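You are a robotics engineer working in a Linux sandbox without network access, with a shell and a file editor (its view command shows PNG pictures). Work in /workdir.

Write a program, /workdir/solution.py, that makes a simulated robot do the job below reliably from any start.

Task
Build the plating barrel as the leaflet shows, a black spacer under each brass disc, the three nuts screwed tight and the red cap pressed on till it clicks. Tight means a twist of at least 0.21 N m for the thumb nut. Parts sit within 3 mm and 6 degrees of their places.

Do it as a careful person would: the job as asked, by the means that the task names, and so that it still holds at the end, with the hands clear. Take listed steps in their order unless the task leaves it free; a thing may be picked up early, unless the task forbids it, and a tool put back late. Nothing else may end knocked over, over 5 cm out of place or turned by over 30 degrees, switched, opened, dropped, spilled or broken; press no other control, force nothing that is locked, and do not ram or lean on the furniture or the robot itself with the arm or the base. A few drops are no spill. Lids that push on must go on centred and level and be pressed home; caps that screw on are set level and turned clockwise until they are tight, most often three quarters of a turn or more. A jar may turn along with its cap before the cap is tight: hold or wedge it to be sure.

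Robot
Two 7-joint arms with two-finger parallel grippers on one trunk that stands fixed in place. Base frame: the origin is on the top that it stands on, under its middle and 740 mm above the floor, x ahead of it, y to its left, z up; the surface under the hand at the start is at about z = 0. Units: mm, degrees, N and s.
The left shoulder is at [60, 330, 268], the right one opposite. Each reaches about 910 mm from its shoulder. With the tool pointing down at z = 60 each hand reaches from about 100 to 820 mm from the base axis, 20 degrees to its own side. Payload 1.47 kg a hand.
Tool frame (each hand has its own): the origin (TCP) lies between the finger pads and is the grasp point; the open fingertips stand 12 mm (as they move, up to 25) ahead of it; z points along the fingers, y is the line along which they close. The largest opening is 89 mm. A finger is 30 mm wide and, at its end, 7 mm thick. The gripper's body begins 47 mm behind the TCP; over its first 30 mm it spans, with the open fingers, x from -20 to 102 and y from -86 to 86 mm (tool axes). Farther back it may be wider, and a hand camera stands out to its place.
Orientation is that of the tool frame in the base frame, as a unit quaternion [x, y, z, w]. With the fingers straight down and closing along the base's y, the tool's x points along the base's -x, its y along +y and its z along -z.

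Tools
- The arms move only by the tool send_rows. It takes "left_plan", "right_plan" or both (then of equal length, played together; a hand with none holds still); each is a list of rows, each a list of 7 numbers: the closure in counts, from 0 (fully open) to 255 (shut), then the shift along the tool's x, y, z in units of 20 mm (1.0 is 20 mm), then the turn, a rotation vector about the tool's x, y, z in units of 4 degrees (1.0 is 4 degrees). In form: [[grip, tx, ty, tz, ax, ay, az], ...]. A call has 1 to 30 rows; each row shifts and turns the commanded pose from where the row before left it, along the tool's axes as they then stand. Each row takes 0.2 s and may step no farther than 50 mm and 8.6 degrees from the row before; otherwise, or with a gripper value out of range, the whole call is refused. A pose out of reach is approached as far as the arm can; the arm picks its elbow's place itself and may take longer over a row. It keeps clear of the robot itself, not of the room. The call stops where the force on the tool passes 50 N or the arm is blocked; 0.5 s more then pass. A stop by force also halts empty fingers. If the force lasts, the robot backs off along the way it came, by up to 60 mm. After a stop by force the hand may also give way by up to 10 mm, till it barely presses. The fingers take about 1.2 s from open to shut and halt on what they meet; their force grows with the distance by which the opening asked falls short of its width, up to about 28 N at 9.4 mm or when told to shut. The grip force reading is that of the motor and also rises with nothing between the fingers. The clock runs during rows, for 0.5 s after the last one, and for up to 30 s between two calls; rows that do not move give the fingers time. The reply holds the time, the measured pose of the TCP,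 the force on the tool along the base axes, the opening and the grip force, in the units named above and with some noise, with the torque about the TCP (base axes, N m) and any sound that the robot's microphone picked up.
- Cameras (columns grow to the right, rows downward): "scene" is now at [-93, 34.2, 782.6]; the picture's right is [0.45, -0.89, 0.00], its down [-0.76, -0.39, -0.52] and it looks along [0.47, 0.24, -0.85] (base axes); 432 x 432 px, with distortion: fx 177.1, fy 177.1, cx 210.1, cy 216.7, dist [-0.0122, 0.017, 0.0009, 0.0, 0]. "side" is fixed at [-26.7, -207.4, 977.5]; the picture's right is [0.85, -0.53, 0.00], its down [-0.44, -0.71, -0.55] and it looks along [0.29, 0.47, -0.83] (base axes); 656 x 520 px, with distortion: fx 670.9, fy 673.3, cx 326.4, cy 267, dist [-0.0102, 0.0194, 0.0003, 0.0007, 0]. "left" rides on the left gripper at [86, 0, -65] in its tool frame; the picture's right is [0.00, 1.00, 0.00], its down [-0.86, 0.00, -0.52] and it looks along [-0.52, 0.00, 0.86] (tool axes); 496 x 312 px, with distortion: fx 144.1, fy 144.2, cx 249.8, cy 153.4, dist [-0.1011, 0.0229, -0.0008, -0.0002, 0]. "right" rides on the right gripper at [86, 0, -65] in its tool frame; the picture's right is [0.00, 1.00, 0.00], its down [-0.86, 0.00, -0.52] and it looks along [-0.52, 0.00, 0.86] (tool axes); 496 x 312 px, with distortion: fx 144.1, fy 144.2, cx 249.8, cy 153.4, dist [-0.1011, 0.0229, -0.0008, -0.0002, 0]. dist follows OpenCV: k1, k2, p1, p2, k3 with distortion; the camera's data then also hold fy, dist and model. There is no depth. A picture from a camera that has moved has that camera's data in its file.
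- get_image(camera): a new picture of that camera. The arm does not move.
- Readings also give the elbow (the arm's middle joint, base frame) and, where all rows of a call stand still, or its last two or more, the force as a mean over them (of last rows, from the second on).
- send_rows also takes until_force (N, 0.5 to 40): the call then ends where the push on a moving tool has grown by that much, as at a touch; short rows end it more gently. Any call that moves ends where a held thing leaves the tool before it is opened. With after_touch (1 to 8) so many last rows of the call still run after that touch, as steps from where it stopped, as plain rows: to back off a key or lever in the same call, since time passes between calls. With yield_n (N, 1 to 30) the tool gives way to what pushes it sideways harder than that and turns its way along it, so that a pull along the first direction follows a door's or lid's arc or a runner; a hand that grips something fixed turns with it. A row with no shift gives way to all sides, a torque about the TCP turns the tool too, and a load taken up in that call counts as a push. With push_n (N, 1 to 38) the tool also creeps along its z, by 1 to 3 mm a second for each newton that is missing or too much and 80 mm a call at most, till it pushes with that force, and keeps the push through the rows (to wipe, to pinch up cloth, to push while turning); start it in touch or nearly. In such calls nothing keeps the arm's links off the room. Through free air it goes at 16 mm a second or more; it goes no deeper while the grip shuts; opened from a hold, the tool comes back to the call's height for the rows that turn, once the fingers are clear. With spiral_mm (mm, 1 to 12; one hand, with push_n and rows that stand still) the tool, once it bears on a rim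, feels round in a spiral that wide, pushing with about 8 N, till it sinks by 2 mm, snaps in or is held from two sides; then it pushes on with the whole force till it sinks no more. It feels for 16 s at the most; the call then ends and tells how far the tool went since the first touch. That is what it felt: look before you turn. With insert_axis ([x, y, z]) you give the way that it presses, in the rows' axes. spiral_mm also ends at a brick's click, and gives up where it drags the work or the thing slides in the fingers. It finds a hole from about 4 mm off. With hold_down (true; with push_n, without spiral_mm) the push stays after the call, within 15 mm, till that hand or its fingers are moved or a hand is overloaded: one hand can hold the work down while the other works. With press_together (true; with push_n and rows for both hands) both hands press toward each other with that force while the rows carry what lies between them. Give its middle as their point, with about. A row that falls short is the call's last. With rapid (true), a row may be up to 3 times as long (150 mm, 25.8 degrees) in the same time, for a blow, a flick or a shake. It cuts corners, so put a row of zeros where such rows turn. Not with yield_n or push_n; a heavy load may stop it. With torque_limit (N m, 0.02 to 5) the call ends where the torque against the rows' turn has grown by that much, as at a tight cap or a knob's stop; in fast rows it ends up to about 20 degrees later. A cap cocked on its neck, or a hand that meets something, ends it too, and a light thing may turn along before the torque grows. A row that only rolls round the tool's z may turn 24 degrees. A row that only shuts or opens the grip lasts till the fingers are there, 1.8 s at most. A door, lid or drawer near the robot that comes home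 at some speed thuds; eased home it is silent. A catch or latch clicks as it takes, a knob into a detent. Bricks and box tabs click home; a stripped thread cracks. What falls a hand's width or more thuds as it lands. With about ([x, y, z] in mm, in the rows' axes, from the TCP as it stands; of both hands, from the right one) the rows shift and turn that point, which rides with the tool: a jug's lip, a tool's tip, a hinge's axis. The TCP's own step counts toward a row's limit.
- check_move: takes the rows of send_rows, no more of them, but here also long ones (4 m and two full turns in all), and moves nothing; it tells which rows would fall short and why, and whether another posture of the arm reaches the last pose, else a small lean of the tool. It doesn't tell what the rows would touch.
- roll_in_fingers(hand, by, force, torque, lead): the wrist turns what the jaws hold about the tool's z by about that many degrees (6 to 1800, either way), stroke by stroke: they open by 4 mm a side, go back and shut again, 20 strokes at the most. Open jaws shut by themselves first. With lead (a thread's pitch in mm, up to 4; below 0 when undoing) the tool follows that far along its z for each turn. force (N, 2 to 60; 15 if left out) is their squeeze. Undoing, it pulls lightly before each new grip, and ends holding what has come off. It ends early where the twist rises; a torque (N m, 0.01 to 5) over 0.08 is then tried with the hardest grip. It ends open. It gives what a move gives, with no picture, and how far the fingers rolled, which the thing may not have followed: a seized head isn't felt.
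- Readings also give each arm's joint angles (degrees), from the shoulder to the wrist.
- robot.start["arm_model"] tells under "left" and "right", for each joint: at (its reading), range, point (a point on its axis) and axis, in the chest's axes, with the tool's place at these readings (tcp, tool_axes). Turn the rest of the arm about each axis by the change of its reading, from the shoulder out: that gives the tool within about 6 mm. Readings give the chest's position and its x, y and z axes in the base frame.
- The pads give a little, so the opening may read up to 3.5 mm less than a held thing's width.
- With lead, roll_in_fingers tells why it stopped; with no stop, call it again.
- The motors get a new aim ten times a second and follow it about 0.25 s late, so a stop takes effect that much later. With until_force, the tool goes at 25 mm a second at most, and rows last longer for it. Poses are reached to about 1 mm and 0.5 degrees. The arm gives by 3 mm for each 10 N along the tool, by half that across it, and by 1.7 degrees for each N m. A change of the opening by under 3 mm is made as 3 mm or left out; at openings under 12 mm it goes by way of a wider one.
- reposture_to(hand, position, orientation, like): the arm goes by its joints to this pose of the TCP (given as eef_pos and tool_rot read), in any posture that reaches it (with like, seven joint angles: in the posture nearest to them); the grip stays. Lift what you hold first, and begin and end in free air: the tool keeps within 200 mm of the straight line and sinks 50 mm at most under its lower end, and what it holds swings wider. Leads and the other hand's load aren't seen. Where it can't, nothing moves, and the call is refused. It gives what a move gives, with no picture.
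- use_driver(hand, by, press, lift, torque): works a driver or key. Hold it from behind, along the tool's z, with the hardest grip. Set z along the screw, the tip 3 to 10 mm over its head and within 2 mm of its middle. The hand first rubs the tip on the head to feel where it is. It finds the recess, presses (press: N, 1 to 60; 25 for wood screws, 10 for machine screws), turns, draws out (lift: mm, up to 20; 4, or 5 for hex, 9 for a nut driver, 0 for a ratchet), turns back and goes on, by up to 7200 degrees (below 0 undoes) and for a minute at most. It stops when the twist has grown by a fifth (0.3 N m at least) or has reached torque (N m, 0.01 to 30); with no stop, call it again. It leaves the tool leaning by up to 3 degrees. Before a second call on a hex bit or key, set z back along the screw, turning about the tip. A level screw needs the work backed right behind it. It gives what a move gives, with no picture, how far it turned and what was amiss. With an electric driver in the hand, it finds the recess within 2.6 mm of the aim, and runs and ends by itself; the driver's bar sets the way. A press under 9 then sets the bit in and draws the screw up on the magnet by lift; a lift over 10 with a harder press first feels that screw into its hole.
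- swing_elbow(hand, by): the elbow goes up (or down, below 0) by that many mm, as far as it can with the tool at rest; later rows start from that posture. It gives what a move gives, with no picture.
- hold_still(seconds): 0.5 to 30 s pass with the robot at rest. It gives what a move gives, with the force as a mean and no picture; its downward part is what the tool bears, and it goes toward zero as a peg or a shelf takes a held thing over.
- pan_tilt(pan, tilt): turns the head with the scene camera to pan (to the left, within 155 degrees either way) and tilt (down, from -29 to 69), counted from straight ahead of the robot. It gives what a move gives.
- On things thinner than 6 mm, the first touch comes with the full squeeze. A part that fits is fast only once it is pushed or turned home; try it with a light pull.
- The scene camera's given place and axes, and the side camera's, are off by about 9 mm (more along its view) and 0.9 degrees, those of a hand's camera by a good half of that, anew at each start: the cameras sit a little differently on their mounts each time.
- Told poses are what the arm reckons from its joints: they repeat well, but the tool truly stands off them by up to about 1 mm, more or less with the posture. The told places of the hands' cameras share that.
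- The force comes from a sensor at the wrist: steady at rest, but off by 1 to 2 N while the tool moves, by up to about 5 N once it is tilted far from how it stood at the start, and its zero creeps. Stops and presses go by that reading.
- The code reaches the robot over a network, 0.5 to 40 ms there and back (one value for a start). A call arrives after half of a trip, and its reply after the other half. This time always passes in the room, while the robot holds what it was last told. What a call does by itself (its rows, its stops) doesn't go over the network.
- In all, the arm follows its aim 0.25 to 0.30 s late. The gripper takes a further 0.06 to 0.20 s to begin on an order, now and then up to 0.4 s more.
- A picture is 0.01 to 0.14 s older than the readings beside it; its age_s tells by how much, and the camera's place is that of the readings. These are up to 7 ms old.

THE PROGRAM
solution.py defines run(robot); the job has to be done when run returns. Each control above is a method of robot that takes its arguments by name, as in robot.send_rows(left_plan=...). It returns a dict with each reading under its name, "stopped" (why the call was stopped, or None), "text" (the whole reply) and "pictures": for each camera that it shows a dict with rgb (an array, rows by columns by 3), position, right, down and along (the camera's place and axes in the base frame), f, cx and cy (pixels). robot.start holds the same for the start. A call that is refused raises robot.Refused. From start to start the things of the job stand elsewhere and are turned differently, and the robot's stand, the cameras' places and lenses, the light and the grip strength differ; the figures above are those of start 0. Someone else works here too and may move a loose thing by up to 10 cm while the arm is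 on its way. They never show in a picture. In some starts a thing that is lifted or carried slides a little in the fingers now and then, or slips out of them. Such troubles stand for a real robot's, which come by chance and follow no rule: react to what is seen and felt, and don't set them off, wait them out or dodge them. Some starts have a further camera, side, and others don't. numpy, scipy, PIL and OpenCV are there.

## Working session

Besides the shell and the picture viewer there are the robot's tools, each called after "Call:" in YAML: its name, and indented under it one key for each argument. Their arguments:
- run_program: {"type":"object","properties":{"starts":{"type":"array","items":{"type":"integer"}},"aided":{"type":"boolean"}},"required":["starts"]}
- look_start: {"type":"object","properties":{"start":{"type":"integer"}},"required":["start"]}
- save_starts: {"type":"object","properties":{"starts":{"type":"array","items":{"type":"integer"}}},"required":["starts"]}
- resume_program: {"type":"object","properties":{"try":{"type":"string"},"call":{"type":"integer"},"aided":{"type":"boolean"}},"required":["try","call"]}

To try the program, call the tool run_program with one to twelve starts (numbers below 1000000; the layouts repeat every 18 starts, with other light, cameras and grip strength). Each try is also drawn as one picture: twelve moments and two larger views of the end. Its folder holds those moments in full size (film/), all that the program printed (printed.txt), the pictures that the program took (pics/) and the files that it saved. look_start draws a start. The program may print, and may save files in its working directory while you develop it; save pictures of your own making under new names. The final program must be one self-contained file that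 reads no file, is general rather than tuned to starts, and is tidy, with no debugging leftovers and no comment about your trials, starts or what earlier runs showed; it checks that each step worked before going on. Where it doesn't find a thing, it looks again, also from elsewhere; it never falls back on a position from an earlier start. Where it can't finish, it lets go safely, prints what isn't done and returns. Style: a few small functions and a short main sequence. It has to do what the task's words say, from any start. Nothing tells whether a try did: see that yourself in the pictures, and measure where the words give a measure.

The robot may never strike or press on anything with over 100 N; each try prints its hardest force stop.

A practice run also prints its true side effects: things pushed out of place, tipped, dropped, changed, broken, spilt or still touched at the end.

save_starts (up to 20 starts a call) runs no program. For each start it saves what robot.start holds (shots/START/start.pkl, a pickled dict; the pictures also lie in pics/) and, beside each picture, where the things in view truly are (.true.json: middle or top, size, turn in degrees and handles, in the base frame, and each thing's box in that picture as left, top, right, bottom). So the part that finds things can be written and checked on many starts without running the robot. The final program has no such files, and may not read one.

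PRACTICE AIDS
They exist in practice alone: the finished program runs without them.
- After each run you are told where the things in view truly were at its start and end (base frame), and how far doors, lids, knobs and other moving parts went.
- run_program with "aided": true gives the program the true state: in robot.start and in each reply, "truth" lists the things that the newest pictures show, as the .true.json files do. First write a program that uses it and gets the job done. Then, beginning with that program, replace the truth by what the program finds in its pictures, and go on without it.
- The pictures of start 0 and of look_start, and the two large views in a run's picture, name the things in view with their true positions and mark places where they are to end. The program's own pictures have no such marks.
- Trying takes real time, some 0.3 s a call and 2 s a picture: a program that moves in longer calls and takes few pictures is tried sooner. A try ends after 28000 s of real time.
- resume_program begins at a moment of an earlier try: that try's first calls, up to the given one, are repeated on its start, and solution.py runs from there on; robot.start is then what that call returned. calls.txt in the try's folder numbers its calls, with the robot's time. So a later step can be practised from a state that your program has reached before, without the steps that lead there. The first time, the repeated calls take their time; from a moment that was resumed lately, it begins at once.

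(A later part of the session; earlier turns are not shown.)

```bash
cd /workdir; wc -l src/*.py; cat src/10_head.py src/20_arm.py src/70_steps.py src/90_main.py
```

```text
   58 src/10_head.py
  118 src/20_arm.py
  160 src/30_picture.py
  114 src/35_shapes.py
  239 src/40_bench.py
  123 src/50_plan.py
  238 src/60_handle.py
   71 src/65_recover.py
  118 src/70_steps.py
   47 src/90_main.py
 1286 total
from collections import namedtuple
from contextlib import suppress
from itertools import islice, product

import cv2
import numpy as np
from scipy.ndimage import map_coordinates
from scipy.optimize import least_squares
from scipy.spatial.transform import Rotation

UP = np.array([0.0, 0.0, 1.0])
TRAVEL = 290


class GiveUp(Exception):
    """The job cannot go on."""


class Trouble(Exception):
    """A step did not work out, but may be tried again."""


class Lost(Trouble):
    """A thing is not where it was thought to be."""

    def __init__(self, thing):
        super().__init__(f"the {thing.name} is not where it should be")
        self.thing = thing


def wrap(angle, period=360):
    return (angle + period / 2) % period - period / 2


def unit(angle):
    angle = np.radians(angle)
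    return np.stack([np.cos(angle), np.sin(angle), 0 * angle], -1)


def bearing(vector):
    return np.degrees(np.arctan2(vector[..., 1], vector[..., 0]))


def flat(vector):
    return np.hypot(vector[..., 0], vector[..., 1])


def at_height(point, z):
    return np.array([point[0], point[1], z], float)


def turn(vector):
    return Rotation.from_rotvec(vector, degrees=True).as_matrix()


def pointing(heading, lean=0):
    """Tool axes with the fingers down, the camera toward `heading` and the wrist leaning that way."""
    return np.array([unit(heading), unit(heading - 90), -UP]).T @ turn([0, -lean, 0])
class Arm:
    """One arm: its latest readings, its kinematics and its plain moves."""

    def __init__(self, robot, side):
        model, chest = robot.start["arm_model"][side], np.array(robot.start["chest position"])
        self.robot, self.side, self.grip, self.heard = robot, side, 0.0, ""
        self.zero, self.limits, self.axes = (np.array(model[key], float) for key in ("at", "range", "axis"))
        self.pivots, self.tcp = model["point"] + chest, model["tcp"] + chest
        self.tool, self.shoulder = np.array(model["tool_axes"]).T, self.pivots[0]
        self.outward = np.sign(self.shoulder[1])
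        self.mount = np.zeros(6)
        self.note(robot.start)

    def note(self, reply):
        self.pos, quat, self.joints, self.opening, self.force, self.torque = (
            np.array(reply[f"{self.side}_{key}"], float)
            for key in ("eef_pos", "tool_rot", "joint angles", "opening", "contact_force", "torque"))
        self.rot = Rotation.from_quat(quat).as_matrix()
        self.heard += reply.get("heard") or ""
        return reply

    def forward(self, joints):
        rot, shift = np.eye(3), np.zeros(3)
        for pivot, step in zip(self.pivots, turn(self.axes * (joints - self.zero)[:, None])):
            rot, shift = rot @ step, shift + rot @ (pivot - step @ pivot)
        return rot @ self.tcp + shift, rot @ self.tool

    def posture(self, pos, rot):
        """Elbow-up joint angles for a tool pose, or None."""
        wrist = pos - 247 * rot[:, 2] - self.shoulder
        upper, fore, span = 297.7, 351.2, np.hypot(flat(wrist) - 76, wrist[2])
        if not 130 < span < 645:
            return None
        rise = np.arctan2(wrist[2], flat(wrist) - 76) + np.arccos((upper**2 + span**2 - fore**2) / (2 * upper * span))
        lift = 79.8 - np.degrees(rise)
        bend = 202.9 - np.degrees(np.arccos((upper**2 + fore**2 - span**2) / (2 * upper * fore)))
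        roll = self.outward * wrap(bearing(rot[:, 0]) - bearing(wrist))
        low, high = self.limits[:, 0] + 1.5, self.limits[:, 1] - 1.5
        seed = np.clip([-self.outward * bearing(wrist), lift, 0, bend, 0, 180 - bend - lift, roll], low + 1, high - 1)

        def miss(joints):
            there, axes = self.forward(joints)
            return np.r_[there - pos, 200 * (axes - rot).ravel(), 0.01 * joints[2]]

        found = least_squares(miss, seed, bounds=(low, high), max_nfev=30, xtol=1e-4)
        return found.x if np.linalg.norm(found.fun[:12]) < 1 else None

    def rolled(self, pos, roll):
        """Upright tool axes at a place, with the last joint at about `roll`."""
        return pointing(bearing(pos - self.shoulder) + self.outward * np.clip(roll, -150, 150))

    def fly(self, pos, rot, splits=2):
        """Go through free air by the joints, in legs that keep near the straight line; False if it can't."""
        goal = self.posture(pos, rot)
        if goal is None:
            return False
        via, middle = (self.pos + pos) / 2, self.forward((self.joints + goal) / 2)[0]
        if splits and (np.linalg.norm(middle - via) > 170 or middle[0] > max(pos[0], self.pos[0], 440) + 10):
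            out = via - self.shoulder
            via = via + unit(bearing(out)) * max(0, 230 - flat(out))
            if self.fly(via, self.rolled(via, (self.joints[6] + goal[6]) / 2), splits - 1):
                return self.fly(pos, rot, splits - 1)
        try:
            reply = self.note(self.robot.reposture_to(
                hand=self.side, position=pos.tolist(), like=goal.tolist(),
                orientation=Rotation.from_matrix(rot).as_quat().tolist()))
        except self.robot.Refused:
            return False
        return not reply["stopped"]

    def rows(self, pos, rot=None, step=45):
        """Rows of at most `step` mm along the straight line to a pose."""
        spin = np.zeros(3) if rot is None else Rotation.from_matrix(self.rot.T @ rot).as_rotvec(degrees=True)
        way = self.rot.T @ (pos - self.pos)
        count = int(np.clip(np.ceil(max(np.linalg.norm(way) / step, np.linalg.norm(spin) / 8)), 1, 30))
        return [[self.grip, *(way @ turn(spin * i / count) / count / 20).tolist(), *(spin / count / 4).tolist()]
                for i in range(count)]

    def send(self, rows, **options):
        return self.note(self.robot.send_rows(**{f"{self.side}_plan": rows}, **options))

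    def slide(self, pos, rot=None, step=45, **options):
        return self.send(self.rows(pos, rot, step), **options)

    def lower(self, pos, speed=25, force=6):
        """Go down gently; False if something is in the way."""
        for _ in range(6):
            way = pos - self.pos
            if self.slide(self.pos + way * min(1, 6 * speed / np.linalg.norm(way)), step=speed / 5, until_force=force)["stopped"]:
                return False
            if self.pos[2] < pos[2] + 2:
                return True
        raise Trouble(f"the {self.side} arm does not get down far enough")

    def roll(self, angle, step=24, **options):
        """Turn clockwise about the tool's own axis."""
        count = int(np.clip(np.ceil(abs(angle) / step), 1, 30))
        return self.send([[self.grip, 0, 0, 0, 0, 0, angle / count / 4]] * count, **options)

    def can_slide(self, pos):
        return "fall short" not in self.robot.check_move(**{f"{self.side}_plan": self.rows(pos, step=15)})["text"]

    def fingers(self, opening):
        """Open to so many mm; 0 squeezes as hard as the gripper can."""
        self.grip = float(np.clip((88.8 - opening) / 0.35, 0, 255)) if opening else 255.0
        self.send([[self.grip, 0, 0, 0, 0, 0, 0]])

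    def look(self):
        return Picture(self, self.robot.get_image(camera=self.side)["pictures"][self.side])

    def rise(self, z=TRAVEL):
        if self.pos[2] < z - 5:
            self.slide(at_height(self.pos, z))

    def park(self):
        self.rise()
        rest = at_height(self.shoulder + 400 * unit(75 * self.outward), TRAVEL)
        return self.fly(rest, self.rolled(rest, self.joints[6]))
PITCH = 1.25
TIGHT = 0.26  # N m, with a margin over the 0.21 asked for


def fit_rod(bench):
    place = fetch(bench, "rod", (0, 0, 16, 0))
    bench.hold.arm.slide(*bench.hold.tool(sight(bench, place, TRAVEL), 150))
    seat(bench.hold, enter(bench.hold, sight(bench, place, 190), 26))
    bench.wheel.shape = wheel_shape()
    confirm(bench, "rod", place)
    bench.handle = "rod", 32


def thread(bench, name, z):
    """Slip a spacer or a disc over the rod, as far down as the hand can follow it; it slides the rest of the way."""
    place = fetch(bench, name, (0, 0, max(z, 78.5), 0))
    seat(bench.hold, enter(bench.hold, sight(bench, place, 220), 147))
    confirm(bench, name, (0, 0, z, 0))


def fit_panel(bench, angle):
    place = fetch(bench, "panel", (*52 * unit(angle)[:2], 16, angle + 90))
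    seat(bench.hold, enter(bench.hold, sight(bench, place, 255), 107.5))
    bench.wheel.shape = wheel_shape(SLOTS[:SLOTS.index(angle) + 1])
    confirm(bench, "panel", place)


def fit_plate(bench):
    """The plate hides the wheel from the hand that holds it, so that hand looks at the wheel first."""
    goal, bench.wheel.shape = Thing("plate", bench.wheel.at(0, 0, 107.5)), wheel_shape(SLOTS)
    if not bench.hold:
        options, holds = routes(bench, goal)
        arm = hover(bench, sorted(plans(bench, goal, holds), key=lambda plan: plan.arm is not options[0].arm)).arm
        arm.slide(at_height(arm.pos, 200), step=30)
        locate(bench, bench.wheel, [arm.look()])
    place = fetch(bench, "plate", (0, 0, 107.5, 0))
    seat(bench.hold, enter(bench.hold, sight(bench, place, 200), 131), 4)
    bench.wheel.shape = np.vstack([placed(PLATE, [0, 0, 107.5, 0]), copies(ring(3.5, 130, 1, 117.5, (61.5, 0)), STUDS)])
    bench.wheel.solids = bench.wheel.solids + [(0, 0, 76, 135)]
    confirm(bench, "plate", place)


def tighten(arm, rest):
    """Turn slowly and bear down, so that the barrel cannot turn along; gives the twist that the nut has taken."""
    arm.send([[arm.grip, 0, 0, 0, 0, 0, 0]] * 4, push_n=6)
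    twists = [0]
    while len(twists) < 7 and min(twists[-2:]) < TIGHT:
        arm.roll(12, 2, push_n=6)
        twists.append(arm.torque[2] - rest)
    return min(twists[-2:])


def screw(bench, hold, pose):
    """Spin the nut down its stud, stroke by stroke, till it bears on the plate; then turn it tight."""
    arm, top, turned, seated = hold.arm, hold.arm.pos[2], 0, False
    first, angle = sweep(bench, arm, pose)
    while turned < 3600:
        if seated:
            twist = tighten(arm, rest)
            if twist >= TIGHT:
                return
            seated = twist > 0.1
        else:
            room = angle / 2 - wrap(first - bearing(arm.rot[:, 0]) - angle / 2)
            stroke, step = (min(room, 240), 8) if turned + room > 1900 else (room, 24)
            seated = arm.roll(stroke, step, push_n=3, torque_limit=0.1)["stopped"] and turned > 900
        arm.fingers(40)
        back = angle / 2 + wrap(first - bearing(arm.rot[:, 0]) - angle / 2)
        turned += back if turned else stroke
        arm.roll(-back)
        arm.slide(at_height(pose, top - min(turned * PITCH / 360, 5)), pointing(first), step=5)
        rest = arm.torque[2]
        arm.fingers(0)
        hold.check()
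    raise GiveUp("the nut does not get tight")


def fit_nut(bench, angle):
    place = fetch(bench, "nut", (*61.5 * unit(angle)[:2], 117.5, 0))
    hold = bench.hold
    pose = enter(hold, sight(bench, place, 215), 129.5, 2.8)
    try:
        screw(bench, hold, pose)
    finally:
        hold.release()
    hold.arm.rise(215)
    hold.arm.fly(hold.arm.pos, pointing(pose[3]))
    confirm(bench, "nut", place)


def fit_bush(bench):
    place = fetch(bench, "bush", (0, 0, 119.5, 0))
    seat(bench.hold, enter(bench.hold, enter(bench.hold, sight(bench, place, 225), 147), 131))
    confirm(bench, "bush", place)
    bench.handle = "bush", 119.5


def fit_cap(bench):
    """Push the cap onto the rod till it clicks and is home."""
    place = fetch(bench, "cap", (0, 0, 142, 0))
    hold, pose = bench.hold, sight(bench, place, 225)
    for shift in FEEL[:7]:
        aim, hold.arm.heard = pose + [*(hold.arm.rot @ [*shift, 0]), 0], ""
        hold.arm.slide(*hold.tool(aim, 156), step=20)
        hold.lower(aim, 128, 7, 20)
        hold.check()
        if "snap" in hold.arm.heard or hold.pose()[2] < 143.5:
            hold.release()
            return confirm(bench, "cap", place)
    raise Trouble("the cap does not click")


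def put_back(bench):
    """Return the barrel to its place, if it had to be drawn aside."""
    if flat(bench.dragged) > 25:
        drag(bench, -bench.dragged)
    if flat(bench.dragged) > 40:
        raise Trouble("the barrel is not back in its place")
def persist(bench, step, *details):
    """Do a step. After a mishap, put down what is held or find what has gone astray, and try again another way."""
    mishap, astray = None, []
    for _ in range(8):
        try:
            if mishap and bench.hold and bench.wheel not in astray:
                set_aside(bench)
            while astray:
                recover(bench, astray[-1])
                astray.pop()
            return step(bench, *details)
        except Trouble as trouble:
            print(f"Trouble: {trouble}.")
            mishap = trouble
            bench.failed += [bench.plan] if bench.plan else []
            astray += [trouble.thing] if isinstance(trouble, Lost) and trouble.thing not in astray else []
    raise GiveUp(mishap)


def let_go(bench):
    """Put down what is held: in a free place, or else on whatever is below."""
    with suppress(Trouble):
        set_aside(bench)
    if bench.hold:
        with suppress(Trouble):
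            bench.hold.lower(bench.hold.pose(), 0, 25, 4)
        bench.hold.release()


def run(robot):
    steps = [("finding the parts", Bench.survey), ("rod", fit_rod)]
    for layer in range(3):
        steps += [(f"spacer {layer + 1}", thread, "spacer", 30 + 24 * layer), (f"disc {layer + 1}", thread, "disc", 46 + 24 * layer)]
    steps += [(f"panel {count}", fit_panel, angle) for count, angle in enumerate(SLOTS, 1)] + [("end plate", fit_plate)]
    steps += [(f"nut {count}", fit_nut, angle) for count, angle in enumerate(STUDS, 1)]
    steps += [("bush", fit_bush), ("cap", fit_cap), ("putting the barrel back", put_back)]
    bench = Bench(robot)
    try:
        while steps:
            persist(bench, *steps[0][1:])
            steps.pop(0)
        print("The plating barrel is built.")
    except (GiveUp, robot.Refused) as reason:
        print(f"Stopped because {reason}. Not done: {', '.join(step[0] for step in steps)}.")
        if bench.hold:
            let_go(bench)
    bench.working.park()
```

```bash
cd /workdir; cat src/50_plan.py src/60_handle.py
```

```text
Plan = namedtuple("Plan", "cost arm thing heading lean pos rot")


def gripper(opening):
    """Points on the underside of the gripper and its camera, in the tool frame."""
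    half = opening / 2
    fingers = [(15, half, 25), (15, half + 7, 25), (15, half + 13, 14), (15, half + 13, -22),
               (8, 52 + 0.42 * opening, -35 - 0.35 * opening), (30, 50, -85), (30, 45, -260)]
    body = [(-50, 30, -260), (-58, 18, -131), (-58, 18, -75), (-27, 45, -75), (-20, 50, -47), (20, 50, -47), (30, 45, -85),
            (55, 15, -100), (73, 15, -72), (90, 15, -62), (110, 15, -92), (50, 30, -170), (50, 30, -260)]
    fingers, body = (np.vstack([np.linspace(a, b, 2 + int(np.linalg.norm(np.subtract(a, b)) / 8))
                                for a, b in zip(corners, corners[1:])]) for corners in (fingers, body))
    return np.vstack([fingers * [x, y, 1] for x in np.linspace(-1, 1, 5) for y in (-1, 1)]
                     + [body * [1, y, 1] for y in np.linspace(-1, 1, 7)])


def grasp(thing, heading, lean=0, short=0):
    """The tool's pose with the fingers on a thing; a leaning tool uses the pads' lower corners, unless it stops short."""
    rot = pointing(heading, lean)
    point = thing.pose[:3] + 37 * thing.name.endswith(" panel") * np.sign(lean) * unit(heading)
    lowest = 25 * np.cos(np.radians(lean)) + 15 * abs(np.sin(np.radians(lean)))
    return at_height(point - rot @ [(8 - short) * np.sign(lean), 0, 20], thing.pose[2] + thing.kind.tips + lowest), rot


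def standoff(rot):
    """The way back from a grasp to where the camera sees the thing ahead of the fingers."""
    return -55 * rot[:, 2] if rot[2, 0] > 0 else 55 * UP


def rights(thing, heading, lean):
    """Whether a quarter turn from this grip would bring a fallen part nearer to upright."""
    along = np.sign(lean) * unit(heading - thing.pose[3])[0]
    return "upturned" in thing.name or (abs(along) if thing.name.endswith(("spacer", "panel")) else along) > 0.5


def plans(bench, thing, holds=None, held=None, short=0):
    """The ways to take a thing, or to set the held one in its place, by pairs of arm and lean; the best first."""
    width, twist = (held.width, held.twist) if held else (thing.kind.width, 0)
    holds = [(held.arm, held.lean)] if held else list(holds or product(bench.arms, thing.kind.leans))
    body, found = gripper(width + 14), []
    near = [other for other in bench.things if 0.5 < other.distance(thing.pose[:3]) < 300]
    for (arm, lean), heading in product(holds, thing.pose[3] - twist + np.arange(0, 360, thing.kind.period)):
        if thing.kind.turns and lean in TURNING and not held and not rights(thing, heading, lean):
            continue
        pos, rot = held.tool([*thing.pose[:3], heading + twist], thing.pose[2]) if held else grasp(thing, heading, lean, short)
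        wrist, points = pos - 247 * rot[:, 2] - arm.shoulder, pos + body @ rot.T
        roll, span = wrap(heading - bearing(wrist)), np.hypot(flat(wrist) - 76, wrist[2])
        if span > 108 and flat(wrist) < 660 and abs(roll) < (170 if lean else 155):
            points = np.vstack([points, points + standoff(rot)]) if lean < 0 and not held else points
            room = min(clearance(points, near).min(), flat(points - bench.other(arm).shoulder).min() - 127)
            cost = (abs(roll) / 60 + max(0, 135 - span) / 6 + max(0, flat(wrist) - 540) / 40 + abs(lean) / 15
                    + max(0, 14 - room) / 2 + (arm is not bench.working) + short / 2)
            cost += 5 * sum((plan.arm, plan.lean) == (arm, lean) and abs(wrap(plan.heading - heading)) < 35
                            and flat(plan.thing.pose - thing.pose) < 15 for plan in bench.failed)
            if room > 2:
                found.append(Plan(cost, arm, thing, heading, lean, pos, rot))
    return sorted(found, key=lambda plan: plan.cost)


def grips(bench, thing):
    """All ways to take a thing; in a tight corner, the pads' far edges only just reach past its middle."""
    leans = (1, -1, 20, -20) if thing.solids[0][3] > 15 else (1, -1)
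    options = plans(bench, thing)
    for short in (13, 18) * bool(flat(thing.shape).max() < 25):
        options = options or plans(bench, thing, product(bench.arms, leans), short=short)
    return options


def sweep(bench, arm, pose):
    """The widest clockwise turn that the hand has room for at a nut: its first heading and its angle."""
    middle = bearing(pose[:3] - arm.shoulder)
    rolls = np.sort([wrap(plan.heading - middle) for plan in plans(bench, Thing("nut", pose), [(arm, 0)])])
    rolls = max(np.split(rolls, np.flatnonzero(np.diff(rolls) > 16) + 1), key=len)
    return middle + rolls[-1], rolls[-1] - rolls[0]


def hover(bench, options, opening=None):
    """Fly to above the first of the plans that the arm can really get down to."""
    for plan in options[:12]:
        above = at_height(plan.pos, TRAVEL)
        if plan.arm.posture(above, plan.rot) is not None:
            bench.use(plan.arm)
            plan.arm.rise()
            if opening:
                plan.arm.fingers(opening)
            if plan.arm.fly(above, plan.rot) and plan.arm.can_slide(plan.pos):
                bench.plan = plan
                return plan
        bench.failed.append(plan)
    raise Trouble("neither hand can get there")


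def approach(bench, options):
    """Bring an open hand to just short of a thing; gives the plan that it took."""
    plan = hover(bench, options, options and options[0].thing.kind.width + 14)
    if plan.lean < 0:
        plan.arm.slide(plan.pos + 90 * UP, step=30)
    plan.arm.slide(plan.pos + standoff(plan.rot), step=30)
    return plan


def margin(bench, thing):
    """The room between a thing's outline and the other things."""
    return clearance(placed(thing.shape, thing.pose)[:, :3] * [1, 1, 0], [other for other in bench.things if other is not thing]).min()


def free_spots(bench, name, start):
    """Where a part can be set down, the handiest first: in its holder if it needs one, else in a roomy place amid the kit."""
    if name in ("rod", "panel"):
        return bench.holders(name)
    ys, kind = [thing.pose[1] for thing in bench.things if thing.name in ("tray", "rack", "wheel")], KINDS[name]
    spots = np.array([[x, y, 0] for x in range(100, 470, 20) for y in np.arange(min(ys) - 60, max(ys) + 300, 20)])
    room = np.minimum(clearance(spots, bench.things), clearance(spots, bench.named("base")) - 80)
    order = np.argsort(flat(spots - start) / 20 - np.minimum(room, kind.solids[0][2] + 55))
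    parts = (Thing(name, [*spots[i], yaw]) for i in order if room[i] > 25 for yaw in range(0, kind.period, 30))
    return (part for part in parts if margin(bench, part) > 12)


def rests(bench, hold, holds=None):
    """The ways to put a held part down so that it can be taken again with one of these holds."""
    name = hold.thing.name
    return (plan for spot in free_spots(bench, name, hold.arm.pos) for plan in plans(bench, spot, held=hold)[:2]
            if plan.cost < 14 and plans(bench, Thing(name, [*spot.pose[:3], plan.heading + hold.twist]), holds))
CAMERA = np.array([86, 0, -65])
FEEL = [(0, 0), (1.3, 0), (-1.3, 0), (0, 1.3), (0, -1.3), (2.6, 0), (-2.6, 0), (1.5, 1.5), (-1.5, -1.5), (1.5, -1.5),
        (-1.5, 1.5), (0, 2.6), (0, -2.6)]


class Hold:
    """A thing between the fingers, and how it sits there."""

    def __init__(self, bench, arm, thing, lean, pos, rot, width):
        self.bench, self.arm, self.thing, self.lean, self.width = bench, arm, thing, lean, width
        self.offset = (thing.pose[:3] - pos) @ rot * [1, 0, 1]
        self.twist = wrap(thing.pose[3] - bearing(rot[:, 0])) if thing.name.startswith(("plate", "lying")) else 0
        self.sight_line = UP

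    def pose(self):
        return np.array([*(self.arm.pos + self.arm.rot @ self.offset), bearing(self.arm.rot[:, 0]) + self.twist])

    def tool(self, pose, z):
        """The tool's pose that puts the thing's foot at height z over a pose."""
        rot = pointing(pose[3] - self.twist, self.lean)
        return at_height(pose, z) - rot @ self.offset, rot

    def lower(self, pose, z, speed, force):
        return self.arm.lower(at_height(pose, z) - self.arm.rot @ self.offset, speed, force)

    def check(self):
        if self.arm.opening < self.width - 2.5:
            self.bench.hold = None
            raise Lost(self.thing)

    def measure(self, picture):
        """See how the thing sits. The camera tells it only across its line of sight; if low, it has likely slid down."""
        kind, pose = self.thing.kind, self.pose() - [0, 0, 0, self.twist]
        lip = (placed(kind.lip, pose)[:, :3].mean(0) - self.arm.pos) @ self.arm.rot - CAMERA
        self.sight_line = lip / lip[2]
        shift, score = scan(picture, kind.lip, kind.channel, pose, self.arm.rot[:, 0], 14)
        if score > 0.03 and (abs(shift) > 1.5 or self.thing.name == "panel"):
            self.offset[0] += shift
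            if 1.5 < shift < -10 * self.sight_line[0]:
                self.offset -= self.sight_line * shift / self.sight_line[0]

    def touches(self, z):
        """The thing's foot has met something at this height: that settles where on the line of sight it is."""
        if 1.5 < abs(self.pose()[2] - z) < 12:
            self.offset += self.sight_line * (self.pose()[2] - z)

    def quarter_turn(self):
        """From now on carry a fallen part with the tool leaning the other way, which turns the part toward upright."""
        name, before, after, angle = self.thing.kind.turns
        middle = self.offset + before * pointing(0, self.lean)[2]
        self.twist = 90 if self.thing.name == "lying panel" else 180 * (self.lean < 0)
        self.lean -= angle * np.sign(self.lean)
        up = pointing(0, self.lean)[2]
        corner = min(up @ [x, 0, 25] for x in (-15, 15))
        self.offset = middle - up * max(after, middle @ up - corner + 1)
        self.thing.become(name, self.thing.pose)

    def release(self):
        self.arm.fingers(max(14, self.width + 9))
        self.bench.hold = None
        self.arm.slide(self.arm.pos + 20 * UP, step=10)


def locate(bench, thing, pictures, reach=14):
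    """Bring a thing's pose up to date from pictures that should show it."""
    turning = thing.kind.period > 15
    pose = search(pictures, thing.shape, thing.kind.channel, thing.pose, reach, (-4, -2, 0, 2, 4) if turning else (0,))[0]
    pose, support = fit(pictures, thing.shape, thing.kind.channel, pose, (0, 1, 3) if turning else (0, 1))
    if support < 0.2:
        raise Lost(thing)
    bench.move(thing, pose)


def locate_panel(bench, panel, picture):
    """Seen edge on, a panel's ends are unclear: its place along the slot is taken from the rack."""
    rack = bench.named("rack")[0]
    rack.shape = box(70, 216, 30, 1, 0)
    locate(bench, rack, [picture], 10)
    shift, score = scan(picture, panel.shape, LIGHT, panel.pose, unit(panel.pose[3] + 90), 4)
    if score < 0.03:
        raise Lost(panel)
    panel.pose = panel.at(0, shift)


def pick(bench, options):
    _, arm, thing, _, lean, pos, rot = approach(bench, options)
    before, fell = thing.pose, bool(thing.kind.turns)
    if thing.name == "panel":
        locate_panel(bench, thing, arm.look())
    elif not fell:
        locate(bench, thing, [arm.look()])
    if thing.name == "rod":
        bench.rod_hole = thing.pose
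    spin = turn((thing.pose - before)[3] * UP)
    pos, rot = thing.pose[:3] + spin @ (pos - before[:3]), spin @ rot
    arm.slide(pos + 30 * UP, rot, step=10)
    if arm.lower(pos, 10 if fell else 25) or fell:
        arm.fingers(0)
        if arm.opening > 3 if fell else abs(arm.opening - thing.kind.width) < 2:
            bench.hold = Hold(bench, arm, thing, lean, arm.pos, arm.rot, float(arm.opening))
            bench.things.remove(thing)
            arm.slide(arm.pos + 30 * UP, step=8)
            arm.rise()
            return bench.hold.check()
        arm.fingers(thing.kind.width + 14)
    arm.slide(arm.pos + 30 * UP, step=10)
    raise Lost(thing)


def set_aside(bench, holds=None):
    """Put the held part down where it can be taken again with one of these holds."""
    hold, name = bench.hold, bench.hold.thing.name
    plan = hover(bench, list(islice(rests(bench, hold, holds), 12)))
    hold.check()
    hold.thing.pose = pose = np.r_[plan.thing.pose[:3], plan.heading + hold.twist]
    if name in ("rod", "panel"):
        seat(hold, enter(hold, pose, 18 if name == "rod" else 30))
    else:
        hold.arm.slide(*hold.tool(pose, 30), step=20)
        seat(hold, pose, 30)
    bench.things.append(hold.thing)


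def routes(bench, goal):
    """The ways to pick up a part for this place, the best first; and the holds that can set it there, with their costs."""
    leans = goal.kind.leans if goal.name == "panel" else (0,)
    holds = {(plan.arm, plan.lean): plan.cost for plan in plans(bench, goal, product(bench.arms, leans))[::-1]}
    if goal.name == "nut":
        holds = {hold: cost for hold, cost in holds.items() if sweep(bench, hold[0], goal.pose)[1] > 70}
    options = [plan._replace(cost=plan.cost + holds.get((plan.arm, plan.lean), min(holds.values()) + 12))
               for thing in bench.named(goal.name) if holds for plan in grips(bench, thing)]
    return sorted(options, key=lambda plan: plan.cost), holds


def drag(bench, shift):
    """Draw the wheel along the bench by what stands out of its middle."""
    name, z = bench.handle
    _, arm, handle, heading, *_ = hover(bench, plans(bench, Thing(name, bench.wheel.at(0, 0, z)), product(bench.arms, [0])), 50)
    arm.slide(at_height(arm.pos, 215), step=30)
    locate(bench, bench.wheel, [arm.look()])
    handle.pose = start = bench.wheel.at(0, 0, z)
    arm.slide(grasp(handle, heading)[0] + 25 * UP, step=10)
    if arm.lower(grasp(handle, heading)[0]):
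        arm.fingers(0)
        arm.slide(arm.pos + shift, step=3, until_force=8)
        arm.fingers(50)
        bench.wheel.pose[:2] = arm.pos[:2]
    bench.find_again(bench.wheel)
    bench.dragged += at_height(bench.wheel.pose - start, 0)


def roomier(bench, name, place):
    """The shift of the wheel that makes a part easiest to bring, or None if it is easy enough as it is."""
    def effort():
        return min([plan.cost for plan in routes(bench, Thing(name, wheel.at(*place)))[0]], default=99)

    wheel, start, best = bench.wheel, bench.wheel.pose, None
    least, others = effort(), [thing for thing in bench.things if thing is not wheel]
    for reach, angle in product((35, 70, 105), range(0, 360, 30)):
        wheel.pose = start + [*reach * unit(angle), 0]
        if least > 21 and clearance(np.linspace(start, wheel.pose, 6)[1:, :3], others).min() > 84:
            cost = effort() + 3 + reach / 35
            if cost < least:
                least, best = cost, reach * unit(angle)
    wheel.pose = start
    return best


def fetch(bench, name, place):
    """Get a part into a hand and above its place (x, y, z, yaw) on the wheel; gives the place as the hand is turned."""
    shift = roomier(bench, name, place) if bench.handle and not bench.hold else None
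    if shift is not None:
        drag(bench, shift)
    goal = Thing(name, bench.wheel.at(*place))
    options, holds = routes(bench, goal)
    if not bench.hold:
        pick(bench, options)
    if (bench.hold.arm, bench.hold.lean) not in holds:
        set_aside(bench, holds)
        pick(bench, plans(bench, bench.things[-1], holds))
    inward = (bench.wheel.pose - goal.pose)[:3]  # the camera sees most from over the wheel's middle
    plan = hover(bench, sorted(plans(bench, goal, held=bench.hold), key=lambda plan: plan.cost - inward @ unit(plan.heading) / 10))
    bench.hold.check()
    return (*place[:3], plan.heading + bench.hold.twist - bench.wheel.pose[3])


def sight(bench, place, z):
    """Come down to height z over the place; see where exactly it is, and how the part sits in the fingers."""
    hold = bench.hold
    hold.arm.slide(at_height(hold.arm.pos, z), step=30)
    hold.check()
    picture = hold.arm.look()
    if hold.thing.name != "plate":
        locate(bench, bench.wheel, [picture])
    hold.measure(picture)
    return bench.wheel.at(*place)


def enter(hold, pose, rim, depth=6):
    """Bring the thing's foot in, at least so deep below a rim at that height, feeling about for the way in."""
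    hold.arm.slide(*hold.tool(pose, min(rim + 15, hold.pose()[2])), step=20)
    for shift in FEEL:
        aim = pose + [*(hold.arm.rot @ [*shift, 0]), 0]
        if hold.lower(aim, rim + 2.5, 15, 4):
            hold.lower(aim, rim - depth - 3, 7, 4)
        hold.check()
        if hold.pose()[2] < rim - depth:
            return aim
        hold.touches(rim)
        hold.arm.slide(hold.arm.pos + 5 * UP, step=5)
    raise Trouble(f"the {hold.thing.name} will not go in")


def seat(hold, pose, play=10):
    """Lower the thing to its pose and let go."""
    if hold.lower(pose, pose[2] + 4, 25, 8):
        hold.lower(pose, pose[2] - 0.5, 7, 5)
    hold.check()
    if hold.pose()[2] > pose[2] + play:
        raise Trouble(f"the {hold.thing.name} will not go home")
    hold.release()


def shows(picture, thing):
    shape = {"plate": PLATE, "panel": PANEL}.get(thing.name, thing.shape)  # what the wheel leaves in sight of them
    pose, score = search([picture], shape, thing.kind.channel, thing.pose, 2)
    return score + fit([picture], shape, thing.kind.channel, pose, (2,))[1] > 0.7


def confirm(bench, name, place):
    """Look whether the part just let go of sits in its place on the wheel; if in doubt, look again from all round."""
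    arm = bench.working
    arm.rise(215)
    if not shows(arm.look(), Thing(name, bench.wheel.at(*place))):
        bench.find_again(bench.wheel)
        part = Thing(name, bench.wheel.at(*place))
        if not any(shows(picture, part) for picture in bench.circle(arm, bench.wheel.pose[:3])):
            raise Lost(part)
```

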